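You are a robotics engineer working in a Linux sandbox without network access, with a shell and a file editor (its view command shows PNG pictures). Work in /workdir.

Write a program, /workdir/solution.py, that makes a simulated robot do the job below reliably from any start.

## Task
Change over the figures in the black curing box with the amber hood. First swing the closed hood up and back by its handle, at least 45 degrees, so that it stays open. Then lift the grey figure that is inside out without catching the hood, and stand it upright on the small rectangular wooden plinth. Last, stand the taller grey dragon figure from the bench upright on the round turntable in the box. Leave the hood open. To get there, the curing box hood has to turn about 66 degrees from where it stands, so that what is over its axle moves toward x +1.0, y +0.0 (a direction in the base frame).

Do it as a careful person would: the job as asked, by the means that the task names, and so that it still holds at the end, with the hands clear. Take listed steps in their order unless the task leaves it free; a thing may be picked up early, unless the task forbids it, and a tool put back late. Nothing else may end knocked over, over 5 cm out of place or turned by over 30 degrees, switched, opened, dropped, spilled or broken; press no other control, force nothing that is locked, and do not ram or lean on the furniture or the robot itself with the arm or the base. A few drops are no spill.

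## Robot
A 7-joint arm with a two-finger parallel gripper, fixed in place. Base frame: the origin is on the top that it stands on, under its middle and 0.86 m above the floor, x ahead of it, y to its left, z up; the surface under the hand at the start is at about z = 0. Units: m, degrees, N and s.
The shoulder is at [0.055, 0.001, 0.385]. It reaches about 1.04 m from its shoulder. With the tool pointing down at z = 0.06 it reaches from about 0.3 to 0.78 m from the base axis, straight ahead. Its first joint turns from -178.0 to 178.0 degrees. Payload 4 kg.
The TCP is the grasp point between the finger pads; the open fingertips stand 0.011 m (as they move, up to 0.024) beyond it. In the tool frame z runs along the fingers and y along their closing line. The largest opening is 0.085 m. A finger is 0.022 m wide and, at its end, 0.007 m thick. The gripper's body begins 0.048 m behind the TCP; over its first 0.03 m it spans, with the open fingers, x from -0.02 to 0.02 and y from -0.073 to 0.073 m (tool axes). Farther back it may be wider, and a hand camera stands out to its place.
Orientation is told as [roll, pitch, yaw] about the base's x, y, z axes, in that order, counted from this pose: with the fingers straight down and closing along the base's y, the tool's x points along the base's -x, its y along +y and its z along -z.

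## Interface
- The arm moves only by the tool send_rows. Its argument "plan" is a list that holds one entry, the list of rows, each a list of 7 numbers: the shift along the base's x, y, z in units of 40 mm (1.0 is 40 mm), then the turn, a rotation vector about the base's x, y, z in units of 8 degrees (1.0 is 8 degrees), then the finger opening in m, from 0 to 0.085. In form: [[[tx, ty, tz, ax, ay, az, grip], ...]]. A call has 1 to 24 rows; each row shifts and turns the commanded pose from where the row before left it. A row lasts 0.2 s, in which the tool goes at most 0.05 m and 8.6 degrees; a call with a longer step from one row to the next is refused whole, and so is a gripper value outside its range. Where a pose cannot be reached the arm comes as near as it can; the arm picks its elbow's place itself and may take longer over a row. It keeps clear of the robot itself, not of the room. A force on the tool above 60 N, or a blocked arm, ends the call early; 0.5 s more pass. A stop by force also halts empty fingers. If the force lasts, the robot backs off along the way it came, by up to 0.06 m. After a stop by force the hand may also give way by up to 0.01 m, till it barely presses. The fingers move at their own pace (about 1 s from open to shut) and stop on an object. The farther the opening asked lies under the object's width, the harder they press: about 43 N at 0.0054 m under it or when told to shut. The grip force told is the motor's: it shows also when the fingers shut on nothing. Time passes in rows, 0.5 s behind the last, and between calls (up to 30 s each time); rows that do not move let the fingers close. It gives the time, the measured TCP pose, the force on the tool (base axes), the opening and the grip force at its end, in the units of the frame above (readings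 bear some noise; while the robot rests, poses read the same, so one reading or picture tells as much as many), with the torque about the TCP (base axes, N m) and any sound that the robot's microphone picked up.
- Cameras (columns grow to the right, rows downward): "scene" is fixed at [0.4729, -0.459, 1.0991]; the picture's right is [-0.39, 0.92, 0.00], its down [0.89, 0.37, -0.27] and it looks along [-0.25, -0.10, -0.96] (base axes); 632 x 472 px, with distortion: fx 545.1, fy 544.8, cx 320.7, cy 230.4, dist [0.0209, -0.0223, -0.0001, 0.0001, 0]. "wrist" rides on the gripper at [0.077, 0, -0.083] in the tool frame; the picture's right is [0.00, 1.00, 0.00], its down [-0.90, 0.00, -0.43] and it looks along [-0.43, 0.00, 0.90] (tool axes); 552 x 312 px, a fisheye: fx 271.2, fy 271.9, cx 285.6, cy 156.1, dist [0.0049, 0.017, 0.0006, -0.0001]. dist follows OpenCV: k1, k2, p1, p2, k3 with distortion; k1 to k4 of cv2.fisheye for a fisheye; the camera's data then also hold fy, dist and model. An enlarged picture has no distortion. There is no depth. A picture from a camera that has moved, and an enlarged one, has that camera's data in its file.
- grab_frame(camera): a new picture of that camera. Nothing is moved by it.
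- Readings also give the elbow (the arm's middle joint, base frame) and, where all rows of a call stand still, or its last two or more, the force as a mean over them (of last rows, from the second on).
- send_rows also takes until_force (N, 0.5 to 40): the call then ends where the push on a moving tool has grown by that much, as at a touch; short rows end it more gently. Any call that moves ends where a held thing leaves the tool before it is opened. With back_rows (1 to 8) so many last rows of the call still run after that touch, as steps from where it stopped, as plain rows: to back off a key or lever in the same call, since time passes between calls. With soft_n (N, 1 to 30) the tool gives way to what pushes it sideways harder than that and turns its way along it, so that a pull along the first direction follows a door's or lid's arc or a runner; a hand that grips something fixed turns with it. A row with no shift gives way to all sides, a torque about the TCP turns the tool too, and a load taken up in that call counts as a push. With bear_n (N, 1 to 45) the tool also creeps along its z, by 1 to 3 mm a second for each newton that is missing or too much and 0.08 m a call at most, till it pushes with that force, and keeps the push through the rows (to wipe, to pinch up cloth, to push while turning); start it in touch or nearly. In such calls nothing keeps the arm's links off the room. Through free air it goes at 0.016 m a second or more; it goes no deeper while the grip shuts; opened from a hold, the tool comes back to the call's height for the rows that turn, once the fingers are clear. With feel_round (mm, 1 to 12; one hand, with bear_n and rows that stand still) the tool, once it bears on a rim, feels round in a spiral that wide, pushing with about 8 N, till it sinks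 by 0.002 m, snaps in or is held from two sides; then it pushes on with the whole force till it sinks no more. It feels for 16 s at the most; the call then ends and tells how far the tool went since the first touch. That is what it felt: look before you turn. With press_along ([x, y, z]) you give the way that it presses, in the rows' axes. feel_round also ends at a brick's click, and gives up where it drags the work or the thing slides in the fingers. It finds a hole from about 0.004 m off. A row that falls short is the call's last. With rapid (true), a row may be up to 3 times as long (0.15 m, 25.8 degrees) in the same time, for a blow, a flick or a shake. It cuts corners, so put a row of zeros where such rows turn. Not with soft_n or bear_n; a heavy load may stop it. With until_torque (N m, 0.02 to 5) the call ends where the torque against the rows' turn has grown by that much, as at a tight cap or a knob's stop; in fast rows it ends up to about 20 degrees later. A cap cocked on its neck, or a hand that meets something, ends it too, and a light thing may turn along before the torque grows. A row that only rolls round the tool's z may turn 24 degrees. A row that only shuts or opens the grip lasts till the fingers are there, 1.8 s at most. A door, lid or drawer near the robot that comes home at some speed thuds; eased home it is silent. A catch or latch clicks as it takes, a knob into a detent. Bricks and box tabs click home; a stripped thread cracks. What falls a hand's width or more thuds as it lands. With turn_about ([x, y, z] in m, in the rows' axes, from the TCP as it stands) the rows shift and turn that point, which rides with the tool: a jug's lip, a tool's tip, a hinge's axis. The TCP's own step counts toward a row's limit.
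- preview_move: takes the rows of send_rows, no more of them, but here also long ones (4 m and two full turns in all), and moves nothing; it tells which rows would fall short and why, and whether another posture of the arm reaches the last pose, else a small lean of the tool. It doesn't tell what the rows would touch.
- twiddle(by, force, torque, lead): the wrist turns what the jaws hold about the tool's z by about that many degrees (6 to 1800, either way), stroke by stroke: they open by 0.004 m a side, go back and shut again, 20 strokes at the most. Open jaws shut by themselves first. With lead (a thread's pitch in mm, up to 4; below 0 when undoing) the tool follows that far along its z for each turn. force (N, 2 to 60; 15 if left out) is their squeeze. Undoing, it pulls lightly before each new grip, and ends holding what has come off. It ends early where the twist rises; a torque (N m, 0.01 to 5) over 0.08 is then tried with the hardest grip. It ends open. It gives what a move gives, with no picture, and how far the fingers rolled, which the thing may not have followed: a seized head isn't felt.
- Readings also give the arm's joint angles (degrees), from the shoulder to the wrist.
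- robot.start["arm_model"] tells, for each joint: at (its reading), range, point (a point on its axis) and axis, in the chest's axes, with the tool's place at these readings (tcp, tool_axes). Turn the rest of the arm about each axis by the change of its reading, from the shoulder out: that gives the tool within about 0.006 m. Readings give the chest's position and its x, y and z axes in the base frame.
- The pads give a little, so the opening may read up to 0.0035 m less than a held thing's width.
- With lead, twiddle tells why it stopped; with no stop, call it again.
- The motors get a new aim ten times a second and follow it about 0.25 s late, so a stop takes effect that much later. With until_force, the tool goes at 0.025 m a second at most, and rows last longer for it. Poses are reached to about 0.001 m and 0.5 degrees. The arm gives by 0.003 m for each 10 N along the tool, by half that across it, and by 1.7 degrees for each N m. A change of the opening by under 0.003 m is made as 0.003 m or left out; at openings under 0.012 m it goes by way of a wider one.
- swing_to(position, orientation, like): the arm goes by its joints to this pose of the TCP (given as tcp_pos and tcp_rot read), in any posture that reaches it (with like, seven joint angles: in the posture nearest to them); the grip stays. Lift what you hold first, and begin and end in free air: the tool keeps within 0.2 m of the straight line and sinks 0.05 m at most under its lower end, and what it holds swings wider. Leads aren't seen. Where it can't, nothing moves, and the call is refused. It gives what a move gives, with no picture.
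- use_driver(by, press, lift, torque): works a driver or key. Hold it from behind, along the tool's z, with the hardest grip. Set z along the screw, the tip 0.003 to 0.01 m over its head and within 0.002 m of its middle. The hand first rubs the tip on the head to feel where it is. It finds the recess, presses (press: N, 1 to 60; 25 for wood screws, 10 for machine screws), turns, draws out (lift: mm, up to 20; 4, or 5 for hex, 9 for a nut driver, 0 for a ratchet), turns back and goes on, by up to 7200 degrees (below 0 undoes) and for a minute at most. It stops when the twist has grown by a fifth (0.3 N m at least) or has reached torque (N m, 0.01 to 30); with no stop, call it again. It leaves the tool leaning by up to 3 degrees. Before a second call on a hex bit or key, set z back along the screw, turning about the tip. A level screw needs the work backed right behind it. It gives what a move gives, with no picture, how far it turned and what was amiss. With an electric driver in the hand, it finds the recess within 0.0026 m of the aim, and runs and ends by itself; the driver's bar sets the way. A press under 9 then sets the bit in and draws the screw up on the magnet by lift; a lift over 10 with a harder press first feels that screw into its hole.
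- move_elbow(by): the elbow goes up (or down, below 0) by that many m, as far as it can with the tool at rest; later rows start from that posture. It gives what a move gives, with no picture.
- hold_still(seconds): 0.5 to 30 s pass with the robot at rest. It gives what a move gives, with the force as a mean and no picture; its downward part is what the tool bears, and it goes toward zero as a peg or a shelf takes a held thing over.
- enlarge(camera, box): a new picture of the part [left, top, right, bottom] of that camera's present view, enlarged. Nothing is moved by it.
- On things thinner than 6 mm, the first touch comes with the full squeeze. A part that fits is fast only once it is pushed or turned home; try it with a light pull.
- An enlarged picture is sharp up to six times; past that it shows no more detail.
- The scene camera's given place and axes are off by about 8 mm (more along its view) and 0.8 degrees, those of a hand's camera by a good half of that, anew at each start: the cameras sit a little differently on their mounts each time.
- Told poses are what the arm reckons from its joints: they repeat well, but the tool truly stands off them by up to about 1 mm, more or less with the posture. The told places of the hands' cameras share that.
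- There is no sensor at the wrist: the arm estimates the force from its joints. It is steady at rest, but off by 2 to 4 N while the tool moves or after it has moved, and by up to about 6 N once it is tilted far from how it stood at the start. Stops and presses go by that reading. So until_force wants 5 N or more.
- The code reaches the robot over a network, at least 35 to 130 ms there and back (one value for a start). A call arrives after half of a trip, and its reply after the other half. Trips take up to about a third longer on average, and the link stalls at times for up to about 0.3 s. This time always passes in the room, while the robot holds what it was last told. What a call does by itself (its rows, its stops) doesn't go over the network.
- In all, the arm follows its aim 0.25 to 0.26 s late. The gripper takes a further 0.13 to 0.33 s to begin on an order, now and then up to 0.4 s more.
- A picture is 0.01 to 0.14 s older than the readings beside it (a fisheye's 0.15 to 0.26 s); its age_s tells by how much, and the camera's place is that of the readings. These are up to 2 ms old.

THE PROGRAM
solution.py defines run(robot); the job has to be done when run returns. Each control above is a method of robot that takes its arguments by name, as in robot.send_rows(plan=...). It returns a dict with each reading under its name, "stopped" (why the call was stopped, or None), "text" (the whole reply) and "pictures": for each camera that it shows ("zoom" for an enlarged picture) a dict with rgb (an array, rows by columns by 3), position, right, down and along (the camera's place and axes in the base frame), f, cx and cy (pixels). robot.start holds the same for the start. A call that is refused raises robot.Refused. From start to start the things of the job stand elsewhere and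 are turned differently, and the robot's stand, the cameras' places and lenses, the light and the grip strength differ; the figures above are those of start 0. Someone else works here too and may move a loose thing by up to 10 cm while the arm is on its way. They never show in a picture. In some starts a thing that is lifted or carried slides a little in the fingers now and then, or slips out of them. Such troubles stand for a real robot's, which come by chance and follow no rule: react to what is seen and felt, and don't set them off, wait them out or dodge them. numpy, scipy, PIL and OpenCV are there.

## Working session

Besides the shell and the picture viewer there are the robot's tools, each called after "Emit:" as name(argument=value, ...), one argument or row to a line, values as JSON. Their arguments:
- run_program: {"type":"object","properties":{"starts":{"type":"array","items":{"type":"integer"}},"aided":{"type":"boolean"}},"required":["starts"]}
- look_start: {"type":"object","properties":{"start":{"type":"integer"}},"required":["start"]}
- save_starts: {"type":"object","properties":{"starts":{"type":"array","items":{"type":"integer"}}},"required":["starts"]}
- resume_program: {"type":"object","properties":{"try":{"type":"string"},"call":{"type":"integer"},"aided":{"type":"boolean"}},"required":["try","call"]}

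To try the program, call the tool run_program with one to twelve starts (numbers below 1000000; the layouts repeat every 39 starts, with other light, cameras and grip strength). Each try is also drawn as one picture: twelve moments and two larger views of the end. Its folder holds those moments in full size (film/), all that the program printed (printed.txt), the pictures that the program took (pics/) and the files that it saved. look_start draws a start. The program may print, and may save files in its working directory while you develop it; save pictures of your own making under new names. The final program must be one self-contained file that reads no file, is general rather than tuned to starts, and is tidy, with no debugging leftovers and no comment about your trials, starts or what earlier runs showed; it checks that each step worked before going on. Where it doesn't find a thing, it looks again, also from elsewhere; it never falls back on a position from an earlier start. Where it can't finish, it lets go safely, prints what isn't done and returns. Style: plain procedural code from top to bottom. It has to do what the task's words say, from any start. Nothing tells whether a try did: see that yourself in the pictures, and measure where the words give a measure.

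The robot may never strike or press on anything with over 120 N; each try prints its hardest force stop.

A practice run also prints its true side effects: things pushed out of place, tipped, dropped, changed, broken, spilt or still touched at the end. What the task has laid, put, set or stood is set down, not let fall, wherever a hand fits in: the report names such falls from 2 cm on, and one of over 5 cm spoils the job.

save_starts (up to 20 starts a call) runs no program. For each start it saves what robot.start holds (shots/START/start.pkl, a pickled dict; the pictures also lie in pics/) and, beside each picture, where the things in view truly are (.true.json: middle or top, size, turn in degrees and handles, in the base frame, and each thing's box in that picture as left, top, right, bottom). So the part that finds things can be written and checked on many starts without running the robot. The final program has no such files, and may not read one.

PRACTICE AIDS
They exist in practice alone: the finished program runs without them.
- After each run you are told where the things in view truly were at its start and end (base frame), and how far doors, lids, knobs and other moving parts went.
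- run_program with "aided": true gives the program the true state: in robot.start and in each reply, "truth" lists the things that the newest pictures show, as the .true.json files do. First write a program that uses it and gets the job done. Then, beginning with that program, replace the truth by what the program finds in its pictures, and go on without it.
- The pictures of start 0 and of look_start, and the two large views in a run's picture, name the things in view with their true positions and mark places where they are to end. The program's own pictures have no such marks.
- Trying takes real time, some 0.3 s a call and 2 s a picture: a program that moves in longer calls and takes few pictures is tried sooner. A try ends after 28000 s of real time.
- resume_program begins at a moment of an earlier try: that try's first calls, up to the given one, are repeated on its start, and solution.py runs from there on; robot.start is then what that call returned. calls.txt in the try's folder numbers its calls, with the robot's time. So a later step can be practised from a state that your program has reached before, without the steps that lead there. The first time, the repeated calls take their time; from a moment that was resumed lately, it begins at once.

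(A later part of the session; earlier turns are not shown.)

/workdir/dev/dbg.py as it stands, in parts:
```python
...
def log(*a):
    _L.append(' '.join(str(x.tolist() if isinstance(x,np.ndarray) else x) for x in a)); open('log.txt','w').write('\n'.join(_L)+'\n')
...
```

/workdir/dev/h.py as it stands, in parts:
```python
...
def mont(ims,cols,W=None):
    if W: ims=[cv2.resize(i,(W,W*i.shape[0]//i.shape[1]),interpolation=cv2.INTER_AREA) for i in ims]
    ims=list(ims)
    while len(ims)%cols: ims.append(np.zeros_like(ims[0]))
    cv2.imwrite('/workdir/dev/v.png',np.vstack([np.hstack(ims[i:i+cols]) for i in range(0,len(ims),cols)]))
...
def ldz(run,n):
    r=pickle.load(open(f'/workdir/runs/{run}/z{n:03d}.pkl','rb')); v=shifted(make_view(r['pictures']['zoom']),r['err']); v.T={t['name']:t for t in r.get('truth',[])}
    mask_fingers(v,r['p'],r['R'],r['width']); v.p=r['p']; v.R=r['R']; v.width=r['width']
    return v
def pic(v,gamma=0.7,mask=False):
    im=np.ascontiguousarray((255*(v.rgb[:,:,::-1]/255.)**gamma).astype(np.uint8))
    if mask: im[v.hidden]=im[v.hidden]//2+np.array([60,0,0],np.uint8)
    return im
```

Emit:
run_program(
  starts=[1,2,5,33],
  aided=true,
)

```text
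start 1: the program ran to its end; ended at 243 s after 181 calls; force stops 0; side effects: none; picture: runs/019_start1/film.png
truly, at the start (base frame, m): curing box hood middle [0.464, -0.64, 0.125], turned to -0.0 degrees (shut 0.0, open 85.0); statue plinth middle [0.061, -0.551, 0.013], turned -75.0 degrees; raw dragon casting middle [0.185, -0.478, 0.053], turned -42.0 degrees; resin casting manual middle [0.533, -0.014, 0.455], turned -90.0 degrees; turntable manual middle [0.54, 0.004, 0.455], turned -90.0 degrees; bright paint pot middle [0.652, -0.32, 0.583], turned -115.0 degrees; drum tuning manual middle [0.537, 0.022, 0.455], turned -90.0 degrees; bright paint pot middle [0.652, -0.363, 0.583], turned -78.0 degrees; bright paint pot middle [0.652, -0.406, 0.583], turned -91.0 degrees; patch wiring manual middle [0.542, 0.04, 0.455], turned -90.0 degrees; ultrasonic bath time knob middle [0.39, -0.31, 0.109], turned to 0.0 degrees (shut 0.0, open 60.0); room acoustics manual middle [0.532, 0.058, 0.455], turned -90.0 degrees; bright paint pot middle [0.652, -0.449, 0.583], turned -104.0 degrees; ultrasonic bath start button middle [0.392, -0.365, 0.103], slid to -0.0 (shut 0.0, open 0.002); mic placement manual middle [0.532, 0.076, 0.455], turned -90.0 degrees; bright paint pot middle [0.652, -0.492, 0.583], turned -67.0 degrees
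truly, at the end (base frame, m): curing box hood middle [0.603, -0.64, 0.158], turned to 70.9 degrees (shut 0.0, open 85.0); raw robot casting middle [0.05, -0.551, 0.061], turned -4.0 degrees; statue plinth middle [0.061, -0.551, 0.013], turned -75.0 degrees; raw dragon casting middle [0.463, -0.641, 0.101], turned -120.0 degrees; curing box turntable top top [0.465, -0.64, 0.048], turned -76.0 degrees; water jug middle [0.145, -0.33, 0.073], turned -90.0 degrees; curing box start button middle [0.32, -0.57, 0.043], slid to -0.0 (shut 0.0, open 0.002); ultrasonic bath start button middle [0.392, -0.365, 0.103], slid to -0.0 (shut 0.0, open 0.002); ultrasonic bath time knob middle [0.39, -0.31, 0.109], turned to 0.0 degrees (shut 0.0, open 60.0); bright paint pot middle [0.245, -0.77, 0.023], turned 0.0 degrees; cleaning tank middle [0.52, -0.37, 0.118], turned 0.0 degrees; curing box turntable middle [0.465, -0.64, 0.045], turned to -13.8 degrees (shut 0.0, open 360.0); sponge middle [0.025, -0.77, 0.016]
truly, parts that move: curing box hood turns from 0 (shut) to 85 (open) degrees: -0 at the start, -0 to 72.7 on the way, 70.9 at the end; ultrasonic bath time knob turns from 0 (shut) to 60 (open) degrees: 0 at the start, 0 to 0 on the way, 0 at the end; ultrasonic bath start button slides from 0 (shut) to 2 (open) mm: -0 at the start, -0 to -0 on the way, -0 at the end; curing box start button slides from 0 (shut) to 2 (open) mm: -0 at the start, -0 to -0 on the way, -0 at the end; paint mixer shake button slides from 0 (shut) to 2 (open) mm: -0 at the start, -0 to -0 on the way, -0 at the end; badge press lever turns from 0 (shut) to 35 (open) degrees: -0 at the start, -0 to -0 on the way, -0 at the end; paint mixer spinning cup turns from 0 (shut) to 360 (open) degrees: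 0 at the start, 0 to 0 on the way, 0 at the end; badge press ram slides from 0 (shut) to 87 (open) mm: -0 at the start, -0 to -0 on the way, -0 at the end

start 2: the program ran to its end; ended at 167 s after 144 calls; force stops 0; side effects: none; picture: runs/019_start2/film.png
truly, at the start (base frame, m): curing box hood middle [0.464, -0.69, 0.125], turned to -0.0 degrees (shut 0.0, open 85.0); statue plinth middle [0.083, -0.619, 0.013], turned 14.0 degrees; raw dragon casting middle [0.082, -0.737, 0.053], turned -74.0 degrees; water jug middle [0.145, -0.38, 0.073], turned -90.0 degrees
truly, at the end (base frame, m): curing box hood middle [0.604, -0.69, 0.158], turned to 71.7 degrees (shut 0.0, open 85.0); raw robot casting middle [0.077, -0.62, 0.061], turned -19.0 degrees; statue plinth middle [0.083, -0.619, 0.013], turned 14.0 degrees; raw dragon casting middle [0.082, -0.737, 0.053], turned -74.0 degrees; curing box turntable top top [0.465, -0.69, 0.048], turned -95.0 degrees; sponge middle [0.065, -0.907, 0.016]; bright paint pot middle [0.285, -0.907, 0.023], turned 0.0 degrees; bright paint pot middle [0.285, -0.957, 0.023], turned 0.0 degrees; badge press lever middle [0.348, -1.1, 0.331], turned to -0.0 degrees (shut 0.0, open 35.0); bright paint pot middle [0.285, -1.007, 0.023], turned 0.0 degrees; paint mixer shake button middle [0.415, -0.88, 0.063], slid to -0.0 (shut 0.0, open 0.002); badge press ram middle [0.37, -1.1, 0.183], slid to -0.0 (shut 0.0, open 0.087); badge blank middle [0.185, -1.06, 0.003], turned -90.0 degrees; curing box turntable middle [0.465, -0.69, 0.045], turned to 4.8 degrees (shut 0.0, open 360.0); paint mixer spinning cup middle [0.485, -0.91, 0.069], turned to 0.0 degrees (shut 0.0, open 360.0)
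truly, parts that move: curing box hood turns from 0 (shut) to 85 (open) degrees: -0 at the start, -0 to 73.6 on the way, 71.7 at the end; ultrasonic bath start button slides from 0 (shut) to 2 (open) mm: -0 at the start, -0 to -0 on the way, -0 at the end; ultrasonic bath time knob turns from 0 (shut) to 60 (open) degrees: 0 at the start, 0 to 0 on the way, 0 at the end; curing box start button slides from 0 (shut) to 2 (open) mm: -0 at the start, -0 to -0 on the way, -0 at the end; paint mixer shake button slides from 0 (shut) to 2 (open) mm: -0 at the start, -0 to -0 on the way, -0 at the end; badge press lever turns from 0 (shut) to 35 (open) degrees: -0 at the start, -0 to -0 on the way, -0 at the end; paint mixer spinning cup turns from 0 (shut) to 360 (open) degrees: 0 at the start, 0 to 0 on the way, 0 at the end; badge press ram slides from 0 (shut) to 87 (open) mm: -0 at the start, -0 to -0 on the way, -0 at the end
Stopped, since there is no room to take the dragon. Not done: stand the dragon on the turntable.

start 5: the program ran to its end; ended at 306 s after 224 calls; force stops 0; side effects: none; picture: runs/019_start5/film.png
truly, at the start (base frame, m): curing box hood middle [0.464, -0.64, 0.125], turned to -0.0 degrees (shut 0.0, open 85.0); statue plinth middle [0.11, -0.724, 0.013], turned -178.0 degrees; raw dragon casting middle [0.153, -0.822, 0.053], turned 5.0 degrees; water jug middle [0.145, -0.33, 0.073], turned -90.0 degrees
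truly, at the end (base frame, m): curing box hood middle [0.602, -0.64, 0.159], turned to 70.5 degrees (shut 0.0, open 85.0); raw robot casting middle [0.113, -0.725, 0.061], turned -112.0 degrees; statue plinth middle [0.11, -0.724, 0.013], turned -178.0 degrees; raw dragon casting middle [0.463, -0.639, 0.101], turned -137.0 degrees; curing box turntable top top [0.465, -0.64, 0.048], turned -90.0 degrees; water jug middle [0.145, -0.33, 0.073], turned -90.0 degrees; curing box start button middle [0.32, -0.57, 0.043], slid to -0.0 (shut 0.0, open 0.002); ultrasonic bath start button middle [0.392, -0.365, 0.103], slid to -0.0 (shut 0.0, open 0.002); ultrasonic bath time knob middle [0.39, -0.31, 0.109], turned to 0.0 degrees (shut 0.0, open 60.0); cleaning tank middle [0.52, -0.37, 0.118], turned 0.0 degrees; curing box turntable middle [0.465, -0.64, 0.045], turned to 0.4 degrees (shut 0.0, open 360.0)
truly, parts that move: curing box hood turns from 0 (shut) to 85 (open) degrees: -0 at the start, -0 to 72.8 on the way, 70.5 at the end; ultrasonic bath start button slides from 0 (shut) to 2 (open) mm: -0 at the start, -0 to -0 on the way, -0 at the end; ultrasonic bath time knob turns from 0 (shut) to 60 (open) degrees: 0 at the start, 0 to 0 on the way, 0 at the end; curing box start button slides from 0 (shut) to 2 (open) mm: -0 at the start, -0 to -0 on the way, -0 at the end; paint mixer shake button slides from 0 (shut) to 2 (open) mm: -0 at the start, -0 to -0 on the way, -0 at the end; badge press lever turns from 0 (shut) to 35 (open) degrees: -0 at the start, -0 to -0 on the way, -0 at the end; paint mixer spinning cup turns from 0 (shut) to 360 (open) degrees: 0 at the start, 0 to 0 on the way, 0 at the end; badge press ram slides from 0 (shut) to 87 (open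) mm: -0 at the start, -0 to -0 on the way, -0 at the end

start 33: the program ran to its end; ended at 387 s after 280 calls; force stops 0; side effects: none; picture: runs/019_start33/film.png
truly, at the start (base frame, m): curing box hood middle [0.464, -0.64, 0.125], turned to -0.0 degrees (shut 0.0, open 85.0); statue plinth middle [0.086, -0.567, 0.013], turned -89.0 degrees; raw dragon casting middle [0.192, -0.847, 0.053], turned 82.0 degrees; ultrasonic bath time knob middle [0.39, -0.31, 0.109], turned to 0.0 degrees (shut 0.0, open 60.0); resin casting manual middle [0.533, -0.014, 0.455], turned -90.0 degrees; ultrasonic bath start button middle [0.392, -0.365, 0.103], slid to -0.0 (shut 0.0, open 0.002); turntable manual middle [0.54, 0.004, 0.455], turned -90.0 degrees; cleaning tank middle [0.52, -0.37, 0.118], turned 0.0 degrees; drum tuning manual middle [0.537, 0.022, 0.455], turned -90.0 degrees; patch wiring manual middle [0.542, 0.04, 0.455], turned -90.0 degrees; room acoustics manual middle [0.532, 0.058, 0.455], turned -90.0 degrees; mic placement manual middle [0.532, 0.076, 0.455], turned -90.0 degrees
truly, at the end (base frame, m): curing box hood middle [0.605, -0.64, 0.158], turned to 71.9 degrees (shut 0.0, open 85.0); raw robot casting middle [0.087, -0.569, 0.061], turned 180.0 degrees; statue plinth middle [0.086, -0.567, 0.013], turned -89.0 degrees; raw dragon casting middle [0.463, -0.642, 0.101], turned 60.0 degrees; curing box turntable top top [0.465, -0.64, 0.048], turned -112.0 degrees; water jug middle [0.145, -0.33, 0.073], turned -90.0 degrees; curing box start button middle [0.32, -0.57, 0.043], slid to -0.0 (shut 0.0, open 0.002); ultrasonic bath start button middle [0.392, -0.365, 0.103], slid to -0.0 (shut 0.0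, open 0.002); ultrasonic bath time knob middle [0.39, -0.31, 0.109], turned to 0.0 degrees (shut 0.0, open 60.0); cleaning tank middle [0.52, -0.37, 0.118], turned 0.0 degrees; curing box turntable middle [0.465, -0.64, 0.045], turned to 21.8 degrees (shut 0.0, open 360.0)
truly, parts that move: curing box hood turns from 0 (shut) to 85 (open) degrees: -0 at the start, -0 to 73.6 on the way, 71.9 at the end; ultrasonic bath time knob turns from 0 (shut) to 60 (open) degrees: 0 at the start, 0 to 0 on the way, 0 at the end; ultrasonic bath start button slides from 0 (shut) to 2 (open) mm: -0 at the start, -0 to -0 on the way, -0 at the end; curing box start button slides from 0 (shut) to 2 (open) mm: -0 at the start, -0 to -0 on the way, -0 at the end; paint mixer shake button slides from 0 (shut) to 2 (open) mm: -0 at the start, -0 to -0 on the way, -0 at the end; badge press lever turns from 0 (shut) to 35 (open) degrees: -0 at the start, -0 to -0 on the way, -0 at the end; paint mixer spinning cup turns from 0 (shut) to 360 (open) degrees: 0 at the start, 0 to 0 on the way, 0 at the end; badge press ram slides from 0 (shut) to 87 (open) mm: -0 at the start, -0 to -0 on the way, -0 at the end
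```

```bash
cd /workdir; cat > dev/lg.sh <<'EOF'
#!/bin/sh
grep -v "^    z[0-9]* call [0-9]* t [0-9.]*\( tt [-0-9.]*\)\?$" /workdir/runs/$1/log.txt | cut -c1-${2:-150}
EOF
chmod +x dev/lg.sh; dev/lg.sh 019_start2 | tail -30; echo; dev/lg.sh 019_start1
```

```text
fit robot figure False [0.076, -0.621, 340.95] 1.39 0.82
plinth [0.083, -0.62, 0.0] 0.76
jug [0.144, -0.366, 0.0] [-0.0, -1.0] 0.8
  plinth now [0.0, 0.0, 0.0] 0.71
fit dragon False [0.082, -0.737, 286.5] 1.33 0.75
  !preview would fall short: row 3, 4, 5, 6, 7, 8, 9 (row 3: joint 6, 7 at its end (1 is at the shoulder); short by 0.001 m and 15.0 degrees; another 
  !preview would fall short: row 3, 4, 5, 6, 7, 8, 9 (row 3: joint 6, 7 at its end (1 is at the shoulder); short by 0.001 m and 11.0 degrees; another 
  !preview would fall short: row 3, 4, 5, 6, 7, 8, 9 (row 3: joint 6, 7 at its end (1 is at the shoulder); short by 0.002 m and 19.0 degrees; another 
  !preview would fall short: row 3, 4, 5, 6, 7, 8, 9 (row 3: joint 6, 7 at its end (1 is at the shoulder); short by 0.001 m and 7.0 degrees; another p
  !preview would fall short: row 3, 4, 5, 6, 7, 8, 9 (row 3: joint 6, 7 at its end (1 is at the shoulder); short by 0.002 m and 23.0 degrees; another 
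  !preview would fall short: row 3, 4, 5, 6, 7, 8, 9 (row 3: joint 6, 7 at its end (1 is at the shoulder); short by 0.001 m and 15.0 degrees; another 
  !preview would fall short: row 3, 4, 5, 6, 7, 8, 9 (row 3: joint 6, 7 at its end (1 is at the shoulder); short by 0.001 m and 11.0 degrees; another 
  !preview would fall short: row 3, 4, 5, 6, 7, 8, 9 (row 3: joint 6, 7 at its end (1 is at the shoulder); short by 0.002 m and 19.0 degrees; another 
  !preview would fall short: row 3, 4, 5, 6, 7, 8, 9 (row 3: joint 6, 7 at its end (1 is at the shoulder); short by 0.002 m and 3.0 degrees; another p
  !preview would fall short: row 3, 4, 5, 6, 7, 8, 9 (row 3: joint 6, 7 at its end (1 is at the shoulder); short by 0.002 m and 27.0 degrees; another 
  !preview would fall short: row 3, 4, 5, 6, 7, 8, 9 (row 3: joint 6, 7 at its end (1 is at the shoulder); short by 0.001 m and 15.0 degrees; another 
  !preview would fall short: row 3, 4, 5, 6, 7, 8, 9 (row 3: joint 6, 7 at its end (1 is at the shoulder); short by 0.001 m and 7.0 degrees; another p
  !preview would fall short: row 3, 4, 5, 6, 7, 8, 9 (row 3: joint 6, 7 at its end (1 is at the shoulder); short by 0.002 m and 19.0 degrees; another 
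  !preview would fall short: row 3, 4, 5, 6, 7, 8, 9 (row 3: joint 6, 7 at its end (1 is at the shoulder); short by 0.002 m and 23.0 degrees; another 
  !preview would fall short: row 3, 4, 5, 6, 7, 8, 9 (row 3: joint 6, 7 at its end (1 is at the shoulder); short by 0.001 m and 11.0 degrees; another 
  !preview would fall short: row 3, 4, 5, 6, 7, 8, 9 (row 3: joint 6, 7 at its end (1 is at the shoulder); short by 0.002 m and 23.0 degrees; another 
  !preview would fall short: row 3, 4, 5, 6, 7, 8, 9 (row 3: joint 6, 7 at its end (1 is at the shoulder); short by 0.001 m and 7.0 degrees; another p
  !preview would fall short: row 4, 5, 6, 7, 8, 9 (row 4: joint 6, 7 at its end (1 is at the shoulder); short by 0.146 m and 26.0 degrees; another pos
  !preview would fall short: row 3, 4, 5, 6, 7, 8, 9 (row 3: joint 6, 7 at its end (1 is at the shoulder); short by 0.002 m and 3.0 degrees; another p
  !preview would fall short: row 3, 4, 5, 6, 7, 8, 9 (row 3: joint 6, 7 at its end (1 is at the shoulder); short by 0.002 m and 27.0 degrees; another 
  !preview would fall short: row 3, 4, 5, 6, 7, 8, 9 (row 3: joint 6, 7 at its end (1 is at the shoulder); short by 0.002 m and 3.0 degrees; another p
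  !preview would fall short: row 3, 4, 5, 6, 7, 8, 9 (row 3: joint 6, 7 at its end (1 is at the shoulder); short by 0.002 m and 27.0 degrees; another 
  !preview would fall short: row 3, 4, 5, 6, 7, 8, 9 (row 3: joint 6, 7 at its end (1 is at the shoulder); short by 0.001 m and 32.0 degrees; another 
  !preview would fall short: row 4, 5, 6, 7, 8, 9 (row 4: joint 6, 7 at its end (1 is at the shoulder); short by 0.165 m and 22.0 degrees; another pos
end 162.9

box [0.464, -0.641, 0.12] 0.93 [2.0, -4.0, -1.0, 2.0, 8.0, -7.0]
hood 0.1 0.84
hood 71.7 0.64
plinth [0.06, -0.552, 0.0] 0.88
jug [0.144, -0.315, 0.0] [0.0, -1.0] 0.78
  plinth now [-1.0, 0.0, 0.0] 0.94
fit dragon False [0.183, -0.478, 318.45] 1.35 0.76
fit robot figure False [0.455, -0.624, -5.55] 1.13 0.76
grasp [0.452, -0.624, 0.097, 0.0, -38.0, -4.0] rel -2 [1.61, 1.62] [1.61]
last look 0.39
pregrip robot figure [0.4555, -0.6238, 0.048] [[0.995, 0.097, 0.0], [-0.097, 0.995, -0.0], [-0.0, 0.0, 1.0]]
closed 0.016 26.6
    z022 call 75 t 102.8 r [0.455, -0.625, 0.094] yaw -4.0 tilt 0 foot 0.058 d [0.185, -0.478, 0.053] yaw -42.0 tilt 0 foot 0.0 tt -82.0
at [0.453, -0.625, 0.109, 0.3, -37.7, -4.3] 0.016 27
  change [0.0, -2.0, -1.0, 0.0, 1.0, 0.0]
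held 0.36 0.75 [0.457, -0.626, 0.093] tilt 1
way 0.025 [0.31, -0.65] [0.057, -0.551, 0.09, 0.3, -37.7, -4.3] drop 0.052 leg 0.17 0.42
    z023 call 79 t 110.6 r [0.294, -0.645, 0.083] yaw -4.0 tilt 20 foot 0.037 d [0.185, -0.478, 0.053] yaw -42.0 tilt 0 foot 0.0
at [0.289, -0.644, 0.107, 0.2, -37.7, -4.3] 0.016 27
  change [22.0, -2.0, -4.0, -3.0, -17.0, -1.0]
held -0.09 0.44 [0.303, -0.646, 0.086] tilt 17
way 0.018 [0.31, -0.65] [0.052, -0.551, 0.098, 1.837, -21.179, -4.3] drop 0.052 leg 0.17 0.29
    z024 call 83 t 118.8 r [0.164, -0.6, 0.046] yaw -4.0 tilt 4 foot 0.007 d [0.185, -0.478, 0.053] yaw -42.0 tilt 0 foot 0.0 tt -76.0
at [0.166, -0.601, 0.07, 1.6, -21.2, -4.3] 0.016 27
held 0.83 0.83 [0.173, -0.601, 0.046] tilt 0
way 0.008 [0.06, -0.55] [0.052, -0.551, 0.098, 1.6, -21.2, -4.3] drop 0.037 leg 0.13 0.13
    z025 call 87 t 124.4 r [0.05, -0.551, 0.074] yaw -4.0 tilt 4 foot 0.035 d [0.185, -0.478, 0.053] yaw -42.0 tilt 0 foot 0.0
at [0.052, -0.552, 0.099, 1.6, -21.2, -4.3] 0.016 26
held 0.93 0.93 [0.059, -0.552, 0.074] tilt 0
  plinth now [-0.0, -0.0, 0.0] 0.79
touch 2 0.016
  plinth now [-0.0, 0.0, 0.0] 0.93
fit robot figure False [0.048, -0.552, 2.55] 1.27 0.71
plinth [0.06, -0.552, 0.0] 0.85
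jug [0.144, -0.316, 0.0] [-0.0, -1.0] 0.78
  plinth now [-1.0, 1.0, 0.0] 0.94
fit dragon False [0.183, -0.479, 317.7] 1.34 0.73
grasp [0.193, -0.483, 0.074, 0.0, -32.0, 80.0] rel -122 [2.28, 2.31] [2.28]
last look 0.66
pregrip dragon [0.1832, -0.4786, 0.0] [[0.74, 0.673, 0.0], [-0.673, 0.74, 0.0], [0.0, 0.0, 1.0]]
closed 0.0484 27.0
    z038 call 132 t 179.0 d [0.18, -0.478, 0.066] yaw -39.0 tilt 3 foot 0.011
at [0.192, -0.483, 0.085, 0.0, -31.9, 80.1] 0.0484 27
  change [-8.0, 2.0, 1.0, 1.0, 4.0, 1.0]
held 0.13 0.85 [0.179, -0.478, 0.066] tilt 4
way 0.034 [0.21, -0.5] [0.46, -0.653, 0.133, -4.391, -31.26, 0.1] drop 0.052 leg 0.07 0.52
    z039 call 136 t 185.6 d [0.216, -0.503, 0.067] yaw -63.0 tilt 3 foot 0.012
at [0.225, -0.513, 0.086, -1.1, -31.7, 57.0] 0.0484 27
held 0.82 0.82 [0.215, -0.503, 0.067] tilt 3
way 0.028 [0.21, -0.55] [0.461, -0.654, 0.133, -4.391, -31.26, 2.0] drop 0.052 leg 0.07 0.44
    z040 call 140 t 189.9 d [0.216, -0.554, 0.066] yaw -83.0 tilt 2 foot 0.012
at [0.22, -0.565, 0.085, -2.3, -31.7, 37.4] 0.0484 27
held 0.85 0.85 [0.215, -0.553, 0.066] tilt 2
way 0.023 [0.21, -0.6] [0.461, -0.654, 0.133, -4.391, -31.26, 2.4] drop 0.052 leg 0.06 0.38
    z041 call 144 t 194.6 d [0.214, -0.604, 0.066] yaw -95.0 tilt 1 foot 0.013
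at [0.216, -0.616, 0.086, -3.1, -31.5, 25.4] 0.0484 26
held 0.84 0.84 [0.214, -0.602, 0.066] tilt 1
way 0.019 [0.21, -0.6] [0.46, -0.653, 0.133, -4.391, -31.26, 0.4] drop 0.052 leg 0.07 0.31
    z042 call 148 t 199.4 d [0.234, -0.645, 0.066] yaw -121.0 tilt 1 foot 0.012
at [0.231, -0.657, 0.086, -4.3, -31.2, 0.5] 0.0484 27
held 0.74 0.74 [0.234, -0.644, 0.065] tilt 0
way 0.014 [0.31, -0.65] [0.46, -0.654, 0.133, -4.3, -31.2, 0.5] drop 0.052 leg 0.17 0.23
    z043 call 152 t 205.7 d [0.402, -0.647, 0.113] yaw -121.0 tilt 1 foot 0.06
at [0.399, -0.658, 0.133, -4.3, -31.2, 0.5] 0.0484 26
held 0.71 0.71 [0.402, -0.645, 0.113] tilt 0
way 0.003 [0.4, -0.65] [0.46, -0.654, 0.133, -4.3, -31.2, 0.5] drop 0.02 leg 0.06 0.06
    z044 call 156 t 209.9 d [0.463, -0.642, 0.114] yaw -121.0 tilt 1 foot 0.06 tt -76.0
at [0.46, -0.653, 0.134, -4.3, -31.2, 0.5] 0.0484 27
held 0.77 0.77 [0.463, -0.64, 0.113] tilt 0
touch 0 0.048
fit dragon False [0.461, -0.641, 241.5] 1.13 0.65
  plinth now [-1.0, 0.0, 0.0] 0.94
fit robot figure False [0.048, -0.552, 2.25] 1.29 0.71
hood 71.7 0.54
end 242.8
```

```bash
cd /workdir; dev/lg.sh 019_start2 | head -42 | grep -v "^    z" | cut -c1-130; tail -32 runs/019_start2/calls.txt | head -12 | cut -c1-400; grep -m2 preview runs/019_start2/log.txt
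```

```text
box [0.464, -0.69, -0.32] 0.9 [-1.0, 0.0, 2.0, 3.0, 9.0, 1.0]
hood 0.3 0.78
hood 72.6 0.63
plinth [0.083, -0.62, 0.0] 0.84
jug [0.143, -0.366, 0.0] [-0.0, -1.0] 0.8
  plinth now [0.0, -0.0, 0.0] 0.76
fit dragon False [0.082, -0.737, 286.5] 1.35 0.76
fit robot figure False [0.464, -0.716, -10.5] 1.01 0.73
grasp [0.461, -0.715, 0.097, 0.0, -38.0, -20.0] rel 10 [1.91, 1.97] [1.91]
last look 0.34
  !elbow [0.0729, -0.421, 0.3867] [-86.8, 90.6, -75.3, 39.5, 55.9, 48.2, -141.5]
pregrip robot figure [0.464, -0.7159, 0.048] [[0.983, 0.182, 0.0], [-0.182, 0.983, -0.0], [-0.0, 0.0, 1.0]]
closed 0.0161 43.8
at [0.461, -0.715, 0.107, -0.2, -37.8, -20.0] 0.0161 44
  change [8.0, -3.0, -3.0, -5.0, -8.0, -6.0]
held 0.46 0.6 [0.467, -0.715, 0.09] tilt 9
way 0.025 [0.31, -0.7] [0.079, -0.622, 0.092, 1.99, -28.713, -20.0] drop 0.052 leg 0.17 0.42
at [0.307, -0.699, 0.11, 1.3, -32.9, -20.1] 0.0161 44
  change [2.0, 0.0, -2.0, 2.0, -1.0, 0.0]
held 0.63 0.7 [0.312, -0.698, 0.092] tilt 4
way 0.016 [0.21, -0.65] [0.079, -0.622, 0.092, 1.99, -28.713, -20.1] drop 0.052 leg 0.13 0.25
at [0.198, -0.648, 0.068, 1.7, -28.9, -19.9] 0.0161 44
held 0.75 0.75 [0.202, -0.646, 0.049] tilt 0
way 0.008 [0.2, -0.65] [0.079, -0.621, 0.092, 1.7, -28.9, -19.9] drop 0.037 leg 0.12 0.12
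at [0.079, -0.62, 0.092, 1.7, -28.9, -19.9] 0.0161 44
held 0.84 0.84 [0.083, -0.619, 0.074] tilt 0
  plinth now [1.0, -0.0, 0.0] 0.75
touch -1 0.0161
  plinth now [-0.0, -0.0, 0.0] 0.91
fit robot figure False [0.076, -0.621, 340.95] 1.39 0.82
plinth [0.083, -0.62, 0.0] 0.76
jug [0.144, -0.366, 0.0] [-0.0, -1.0] 0.8
  plinth now [0.0, 0.0, 0.0] 0.71
fit dragon False [0.082, -0.737, 286.5] 1.33 0.75
  !preview would fall short: row 3, 4, 5, 6, 7, 8, 9 (row 3: joint 6, 7 at its end (1 is at the shoulder); short by 0.001 m and 15
  !preview would fall short: row 3, 4, 5, 6, 7, 8, 9 (row 3: joint 6, 7 at its end (1 is at the shoulder); short by 0.001 m and 11
  !preview would fall short: row 3, 4, 5, 6, 7, 8, 9 (row 3: joint 6, 7 at its end (1 is at the shoulder); short by 0.002 m and 19
  !preview would fall short: row 3, 4, 5, 6, 7, 8, 9 (row 3: joint 6, 7 at its end (1 is at the shoulder); short by 0.001 m and 7.
113 158.8 s send_rows
114 158.8 s enlarge
115 159.9 s send_rows
116 160.8 s send_rows
117 160.9 s enlarge
118 161.9 s send_rows
119 162.9 s send_rows
120 163.0 s enlarge
121 165.2 s preview_move
122 165.2 s preview_move
123 165.3 s preview_move
124 165.4 s preview_move
  !preview would fall short: row 3, 4, 5, 6, 7, 8, 9 (row 3: joint 6, 7 at its end (1 is at the shoulder); short by 0.001 m and 15.0 degrees; another posture of the arm reaches the last pose)
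  !preview would fall short: row 3, 4, 5, 6, 7, 8, 9 (row 3: joint 6, 7 at its end (1 is at the shoulder); short by 0.001 m and 11.0 degrees; another posture of the arm reaches the last pose)
```

```bash
cd /workdir; dev/lg.sh 019_start5 135 | grep -v "plinth now\|^jug\|^way\|^pregrip" | sed 's/ r \[[^d]*d \[/ d [/' | tail -n +22 | cut -c1-125
```

```text
    z025 call 87 t 118.8 d [0.153, -0.822, 0.053] yaw 5.0 tilt 0 foot 0.0
at [0.212, -0.695, 0.068, 0.0, -38.0, -19.9] 0.0629 40
  change [-0.0, 0.0, -0.0, 1.0, 1.0, 0.0]
held 0.65 0.64 [0.214, -0.697, 0.055] tilt 0
    z026 call 91 t 125.7 d [0.153, -0.822, 0.053] yaw 5.0 tilt 0 foot 0.0 tt -90.
at [0.108, -0.723, 0.087, 0.0, -38.0, -19.9] 0.0629 40
held 0.8 0.8 [0.111, -0.724, 0.074] tilt 0
touch -1 0.0629
fit robot figure False [0.112, -0.724, 242.7] 1.28 0.71
plinth [0.109, -0.725, 0.0] 0.76
fit dragon False [0.152, -0.821, 10.05] 1.31 0.68
  !preview would fall short: row 4, 5, 6, 7, 8, 9 (row 4: joint 7 at its end (1 is at the shoulder); short by 0.049 m and 4.0
grasp [0.141, -0.815, 0.074, 0.0, -32.0, 256.0] rel 114 [4.7, 4.94] [4.94]
last look 0.71
closed 0.05 40.7
    z039 call 139 t 187.3 d [0.149, -0.822, 0.064] yaw 11.0 tilt 0 foot 0.011
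at [0.141, -0.815, 0.085, 0.0, -32.2, 256.1] 0.05 40
  change [-5.0, -1.0, -0.0, -1.0, 1.0, 3.0]
held 0.22 0.7 [0.149, -0.821, 0.064] tilt 2
    z040 call 143 t 196.3 d [0.192, -0.631, 0.064] yaw 18.0 tilt 6 foot 0.008
at [0.18, -0.628, 0.087, -0.1, -32.2, 256.1] 0.0476 36
  change [4.0, 8.0, -1.0, 1.0, 1.0, 3.0]
held 0.09 0.74 [0.192, -0.626, 0.065] tilt 2
    z041 call 147 t 204.3 d [0.214, -0.502, 0.065] yaw -14.0 tilt 5 foot 0.01
at [0.205, -0.492, 0.089, -0.3, -32.3, 224.8] 0.0476 35
held 0.65 0.65 [0.217, -0.498, 0.066] tilt 3
  !stop 149 stopped in row 5: the held thing left the tool; the commanded pose is now the measured one [0.208, -0.4895, 0.12]
    z042 call 151 t 207.8 d [0.199, -0.505, 0.053] yaw -70.0 tilt 0 foot 0.0
at [0.208, -0.49, 0.12, -0.1, -32.2, 204.1] 0.0 32
plinth [0.109, -0.725, 0.0] 0.75
fit dragon False [0.2, -0.506, 293.25] 1.34 0.73
grasp [0.207, -0.514, 0.074, 0.0, -32.0, 56.0] rel -123 [1.89, 2.03] [1.89]
last look 0.73
closed 0.05 39.9
    z052 call 187 t 254.7 d [0.2, -0.505, 0.064] yaw -71.0 tilt 0 foot 0.011
at [0.207, -0.514, 0.086, 0.0, -32.0, 56.1] 0.05 40
  change [-2.0, 2.0, -0.0, 0.0, 0.0, 0.0]
held 0.55 0.89 [0.198, -0.504, 0.064] tilt 0
    z053 call 191 t 263.4 d [0.223, -0.603, 0.067] yaw -134.0 tilt 4 foot 0.012
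at [0.22, -0.615, 0.087, -0.1, -32.0, -8.9] 0.049 36
  change [-3.0, 4.0, 2.0, 3.0, -0.0, 0.0]
held 0.41 0.77 [0.222, -0.602, 0.067] tilt 3
    z054 call 195 t 270.8 d [0.368, -0.646, 0.113] yaw -136.0 tilt 1 foot 0.059
at [0.364, -0.658, 0.134, -3.8, -32.4, -8.8] 0.049 37
held 0.71 0.71 [0.367, -0.645, 0.113] tilt 0
    z055 call 199 t 275.3 d [0.464, -0.641, 0.114] yaw -136.0 tilt 2 foot 0.06 tt -90.0
at [0.461, -0.652, 0.135, -3.6, -32.4, -8.8] 0.049 36
held 0.75 0.75 [0.463, -0.64, 0.114] tilt 0
touch 1 0.049
fit dragon False [0.462, -0.638, 221.7] 0.99 0.53
fit robot figure False [0.112, -0.723, 242.25] 1.28 0.71
hood 74.4 0.54
end 305.8
```

```bash
cd /workdir; dev/lg.sh 019_start33 200 | grep -v "plinth now\|^jug\|^way\|^pregrip\|^at " | sed 's/ r \[[^d]*d \[/ d [/' | tail -n +20 | cut -c1-125
```

```text
    z025 call 87 t 116.9 d [0.192, -0.847, 0.053] yaw 82.0 tilt 0 foot 0.0 tt -107.0
  change [2.0, 6.0, -8.0, 0.0, 0.0, 6.0]
held 0.35 0.93 [0.455, -0.645, 0.091] tilt 8
touch -59 0.016
plinth [0.086, -0.567, 0.0] 0.86
fit robot figure False [0.465, -0.634, 180.0] 1.14 0.76
grasp [0.462, -0.634, 0.097, 0.0, -38.0, 0.0] rel -180 [1.54, 1.57] [1.54]
last look 0.41
closed 0.016 31.0
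    z035 call 124 t 167.9 d [0.192, -0.847, 0.053] yaw 82.0 tilt 0 foot 0.0 tt -108.0
  change [1.0, 0.0, -2.0, 0.0, 1.0, -2.0]
held 0.58 0.64 [0.464, -0.634, 0.095] tilt 0
    z036 call 128 t 175.3 d [0.192, -0.847, 0.053] yaw 82.0 tilt 0 foot 0.0
held 0.7 0.7 [0.303, -0.646, 0.088] tilt 0
    z037 call 132 t 180.5 d [0.192, -0.847, 0.053] yaw 82.0 tilt 0 foot 0.0
held 0.67 0.67 [0.187, -0.609, 0.048] tilt 0
    z038 call 136 t 185.5 d [0.192, -0.847, 0.053] yaw 82.0 tilt 0 foot 0.0
held 0.84 0.84 [0.086, -0.568, 0.074] tilt 0
touch 0 0.016
fit robot figure False [0.086, -0.57, 190.8] 1.24 0.65
plinth [0.086, -0.568, 0.0] 0.79
fit dragon False [0.191, -0.847, 81.0] 1.16 0.62
grasp [0.188, -0.844, 0.074, 0.0, -39.0, 260.0] rel -179 [4.17, 4.24] [4.17]
last look 0.52
closed 0.0189 30.8
    z051 call 183 t 246.2 d [0.194, -0.854, 0.064] yaw 69.0 tilt 1 foot 0.011
  change [3.0, -6.0, 1.0, -1.0, 1.0, -1.0]
held 0.25 0.52 [0.195, -0.853, 0.066] tilt 2
    z052 call 187 t 254.5 d [0.222, -0.697, 0.064] yaw 70.0 tilt 2 foot 0.01
held 0.88 0.88 [0.223, -0.696, 0.066] tilt 2
    z053 call 191 t 259.4 d [0.243, -0.575, 0.077] yaw 70.0 tilt 2 foot 0.023
held 0.87 0.87 [0.244, -0.575, 0.079] tilt 2
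    z054 call 195 t 264.9 d [0.266, -0.454, 0.068] yaw 70.0 tilt 2 foot 0.014
held 0.9 0.9 [0.266, -0.453, 0.07] tilt 2
    z055 call 200 t 274.1 d [0.268, -0.441, 0.056] yaw -107.0 tilt 10 foot -0.002
  change [11.0, 13.0, -20.0, 5.0, -7.0, -2.0]
held 0.05 0.56 [0.268, -0.447, 0.061] tilt 11
loose grip 0.02 [[0.28, -0.44, 0.0]]
    z056 call 204 t 280.9 d [0.279, -0.436, 0.057] yaw -146.0 tilt 7 foot 0.0
held 0.76 0.76 [0.275, -0.441, 0.062] tilt 0
touch 7 0.0056
touch 7 0.0056
plinth [0.085, -0.567, 0.0] 0.78
fit dragon False [0.254, -0.418, 209.7] 1.27 0.69
grasp [0.249, -0.428, 0.074, 0.0, -32.0, 140.0] rel 70 [2.44, 2.48] [2.44]
last look 0.84
closed 0.0504 29.4
    z066 call 242 t 329.0 d [0.255, -0.416, 0.064] yaw -155.0 tilt 3 foot 0.009
  change [2.0, 3.0, 0.0, 2.0, -1.0, 0.0]
held 0.46 0.83 [0.255, -0.417, 0.065] tilt 3
    z067 call 246 t 337.3 d [0.214, -0.5, 0.065] yaw 145.0 tilt 2 foot 0.01
held 0.7 0.7 [0.214, -0.5, 0.065] tilt 1
    z068 call 251 t 346.9 d [0.297, -0.65, 0.105] yaw 65.0 tilt 3 foot 0.051 tt -108.0
  change [3.0, -1.0, -1.0, 0.0, 0.0, 0.0]
held 0.61 0.71 [0.299, -0.65, 0.105] tilt 1
    z069 call 255 t 354.6 d [0.462, -0.64, 0.114] yaw 65.0 tilt 3 foot 0.06 tt -108.0
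held 0.73 0.73 [0.464, -0.64, 0.114] tilt 1
touch 0 0.0484
fit dragon False [0.462, -0.642, 61.95] 0.9 0.5
fit robot figure False [0.086, -0.57, 174.45] 1.28 0.7
hood 73.8 0.58
end 386.6
```

```bash
cd /workdir; dev/lg.sh 019_start33 200 | sed 's/ d \[.*foot 0.0//' | sed -n 8,32p | cut -c1-150; grep "tt " runs/019_start33/log.txt | sed 's/ r \[.* tt/ tt/' | awk '{printf "%s:%s ", $1, $NF}'
```

```text
grasp [0.474, -0.626, 0.097, 0.0, -38.0, 8.0] rel -160 [2.71, 2.8] [2.71]
last look 0.31
pregrip robot figure [0.4767, -0.6259, 0.048] [[-0.885, 0.466, 0.0], [-0.466, -0.885, 0.0], [0.0, 0.0, 1.0]]
closed 0.016 30.7
    z022 call 75 t 98.3 r [0.48, -0.625, 0.095] yaw -172.0 tilt 0 foot 0.058 tt -107.0
at [0.473, -0.626, 0.109, 0.0, -37.9, 7.8] 0.016 31
  change [4.0, 0.0, -29.0, -2.0, 1.0, -2.0]
held 0.23 0.4 [0.481, -0.624, 0.066] tilt 2
loose grip 0.029 [[0.45, -0.63, 0.05]]
way 0.002 [0.48, -0.63] [0.443, -0.626, 0.141, -0.0, -37.9, 7.8] drop 0.012 leg 0.03 0.03
    z023 call 79 t 103.8 r [0.451, -0.625, 0.127] yaw -172.0 tilt 0 foot 0.09 tt -107.0
at [0.444, -0.626, 0.141, 0.1, -37.9, 7.8] 0.016 31
  change [-14.0, -42.0, -9.0, -23.0, 6.0, -8.0]
held 0.2 0.45 [0.441, -0.651, 0.086] tilt 26
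way 0.005 [0.45, -0.63] [0.454, -0.613, 0.16, 22.696, -42.501, -22.2] drop 0.013 leg 0.1 0.1
    z024 call 83 t 110.9 r [0.462, -0.611, 0.148] yaw 171.0 tilt 18 foot 0.102 tt -107.0
at [0.453, -0.613, 0.16, 22.2, -42.7, -22.1] 0.016 31
  change [-8.0, -20.0, -7.0, -6.0, 2.0, -3.0]
held -0.01 0.72 [0.446, -0.637, 0.092] tilt 15
way 0.002 [0.45, -0.66] [0.46, -0.636, 0.17, 31.51, -42.389, -37.1] drop 0.012 leg 0.04 0.04
    z025 call 87 t 116.9 r [0.47, -0.633, 0.159] yaw 162.0 tilt 25 foot 0.111 tt -107.0
at [0.46, -0.636, 0.17, 31.8, -42.2, -37.2] 0.016 31
  change [2.0, 6.0, -8.0, 0.0, 0.0, 6.0]
held 0.35 0.93 [0.455, -0.645, 0.091] tilt 8
touch -59 0.016
z009:-90.0 z010:-90.0 z012:-90.0 z013:-90.0 z019:-90.0 z020:-90.0 z021:-90.0 z022:-107.0 z023:-107.0 z024:-107.0 z025:-107.0 z026:-107.0 z028:-107.0 z029:-107.0 z033:-107.0 z034:-107.0 z035:-108.0 z042:-108.0 z044:-108.0 z045:-108.0 z057:-108.0 z059:-108.0 z060:-108.0 z068:-108.0 z069:-108.0 z076:-112.0 
```

```bash
cd /workdir/dev; cat held_data.py; cat t24.py; cat > /tmp/v1.py <<'EOF'
import sys; sys.path.insert(0,'/workdir/dev')
from h import *
mont([pic(ldz('019_start33',n),mask=True) for n in (21,22,23)]+[pic(ldz('019_start1',n),mask=True) for n in (21,22,23)],3)
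EOF
python3 /tmp/v1.py
```

```text
from h import *
import re
def cases():
    out=[]
    for run in ['017_start3']+[f'018_start{s}' for s in (22,34,10,13,16,11)]:
        for l in open(f'/workdir/runs/{run}/log.txt'):
            m=re.match(r'EXP (\S+) (\S+) .* z (\d+) ',l)
            if m:
                n=int(m[3]); h=float(m[2])
                if h<0.065: continue
                ns=[n+1]+([n+2] if 'shake [0.0, 0.0, 0.0, 0.0, 0.0, 0.0]' not in l else [])
                out.append((run,n,ns,'raw dragon casting',h,None))
    for run in sorted(glob.glob('/workdir/runs/016*')+glob.glob('/workdir/runs/019*')):
        L=open(run+'/log.txt').read().split('\n'); run=run.split('/')[-1]
        for i,l in enumerate(L):
            if l.startswith('pregrip'):
                n=int(L[i-1].split()[0][1:]); name='raw dragon casting' if 'dragon' in l else 'raw robot casting'
                nums=[float(x) for x in re.findall(r'-?\d+\.\d+',l)]; ns=[]
                for j in range(i+1,len(L)):
                    if L[j].startswith('    z') and L[j+1].startswith('at '): ns.append(int(L[j].split()[0][1:]))
                    elif L[j].startswith('    z'): break
                out.append((run,n,ns,name,0.078 if 'dragon' in l else 0.045,body(nums[:3],np.reshape(nums[3:],(3,3)))))
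    return out
def load(c):
    run,n,ns,name,h,b=c
    ref=ldz(run,n); t=ref.T[name]
    if b is None: b=body(np.r_[t['centre'][:2],t['foot_top_z'][0]],turned(yaw=t['yaw']))
    F=SimpleNamespace(**{**(DRAGON if 'dragon' in name else ROBOT),'grip_height':h},at=b.at,axes=b.axes)
    vs=[]
    for k in ns:
        v=ldz(run,k); v.n=k
        if v.width>0.004 and name in v.T: v.t=v.T[name]; vs.append(v)
    return F,ref,vs
from held_data import *
import h,sys
C=cases(); k=int(sys.argv[1]); L=[]
h.log=lambda *a:L.append(a)
for c in (C[2:47:6]+C[-11:])[k::2]:
    F,ref,vs=load(c); F.last_seen=ref,body(F.at,F.axes)
    cen=np.array([0,0,0.053 if F.name=='dragon' else 0.0365])
    held=body((F.at-ref.p)@ref.R,ref.R.T@F.axes); s=f'{c[0][4:]} {F.name[0]} '
    for v in vs[:5]:
        F.at,F.axes=v.p+v.R@held.at,v.R@held.axes; hand.pose=np.r_[v.p,angles_of(v.R)]; t0=time.time()
        ok=follow_held(F,v); held=in_tool(F,hand.pose)
        s+=f"| {v.n} {L[-1][1]:.2f} {L[-1][2]:.2f} e{mm(F.at+F.axes@cen-v.t['centre']).round().astype(int).tolist()} t{int(tilt_of(F))}/{v.t['tilt']} {'' if ok else 'LOST'}".replace(', ',' ')
    print(s,'%.1f'%(time.time()-t0),flush=True)
```

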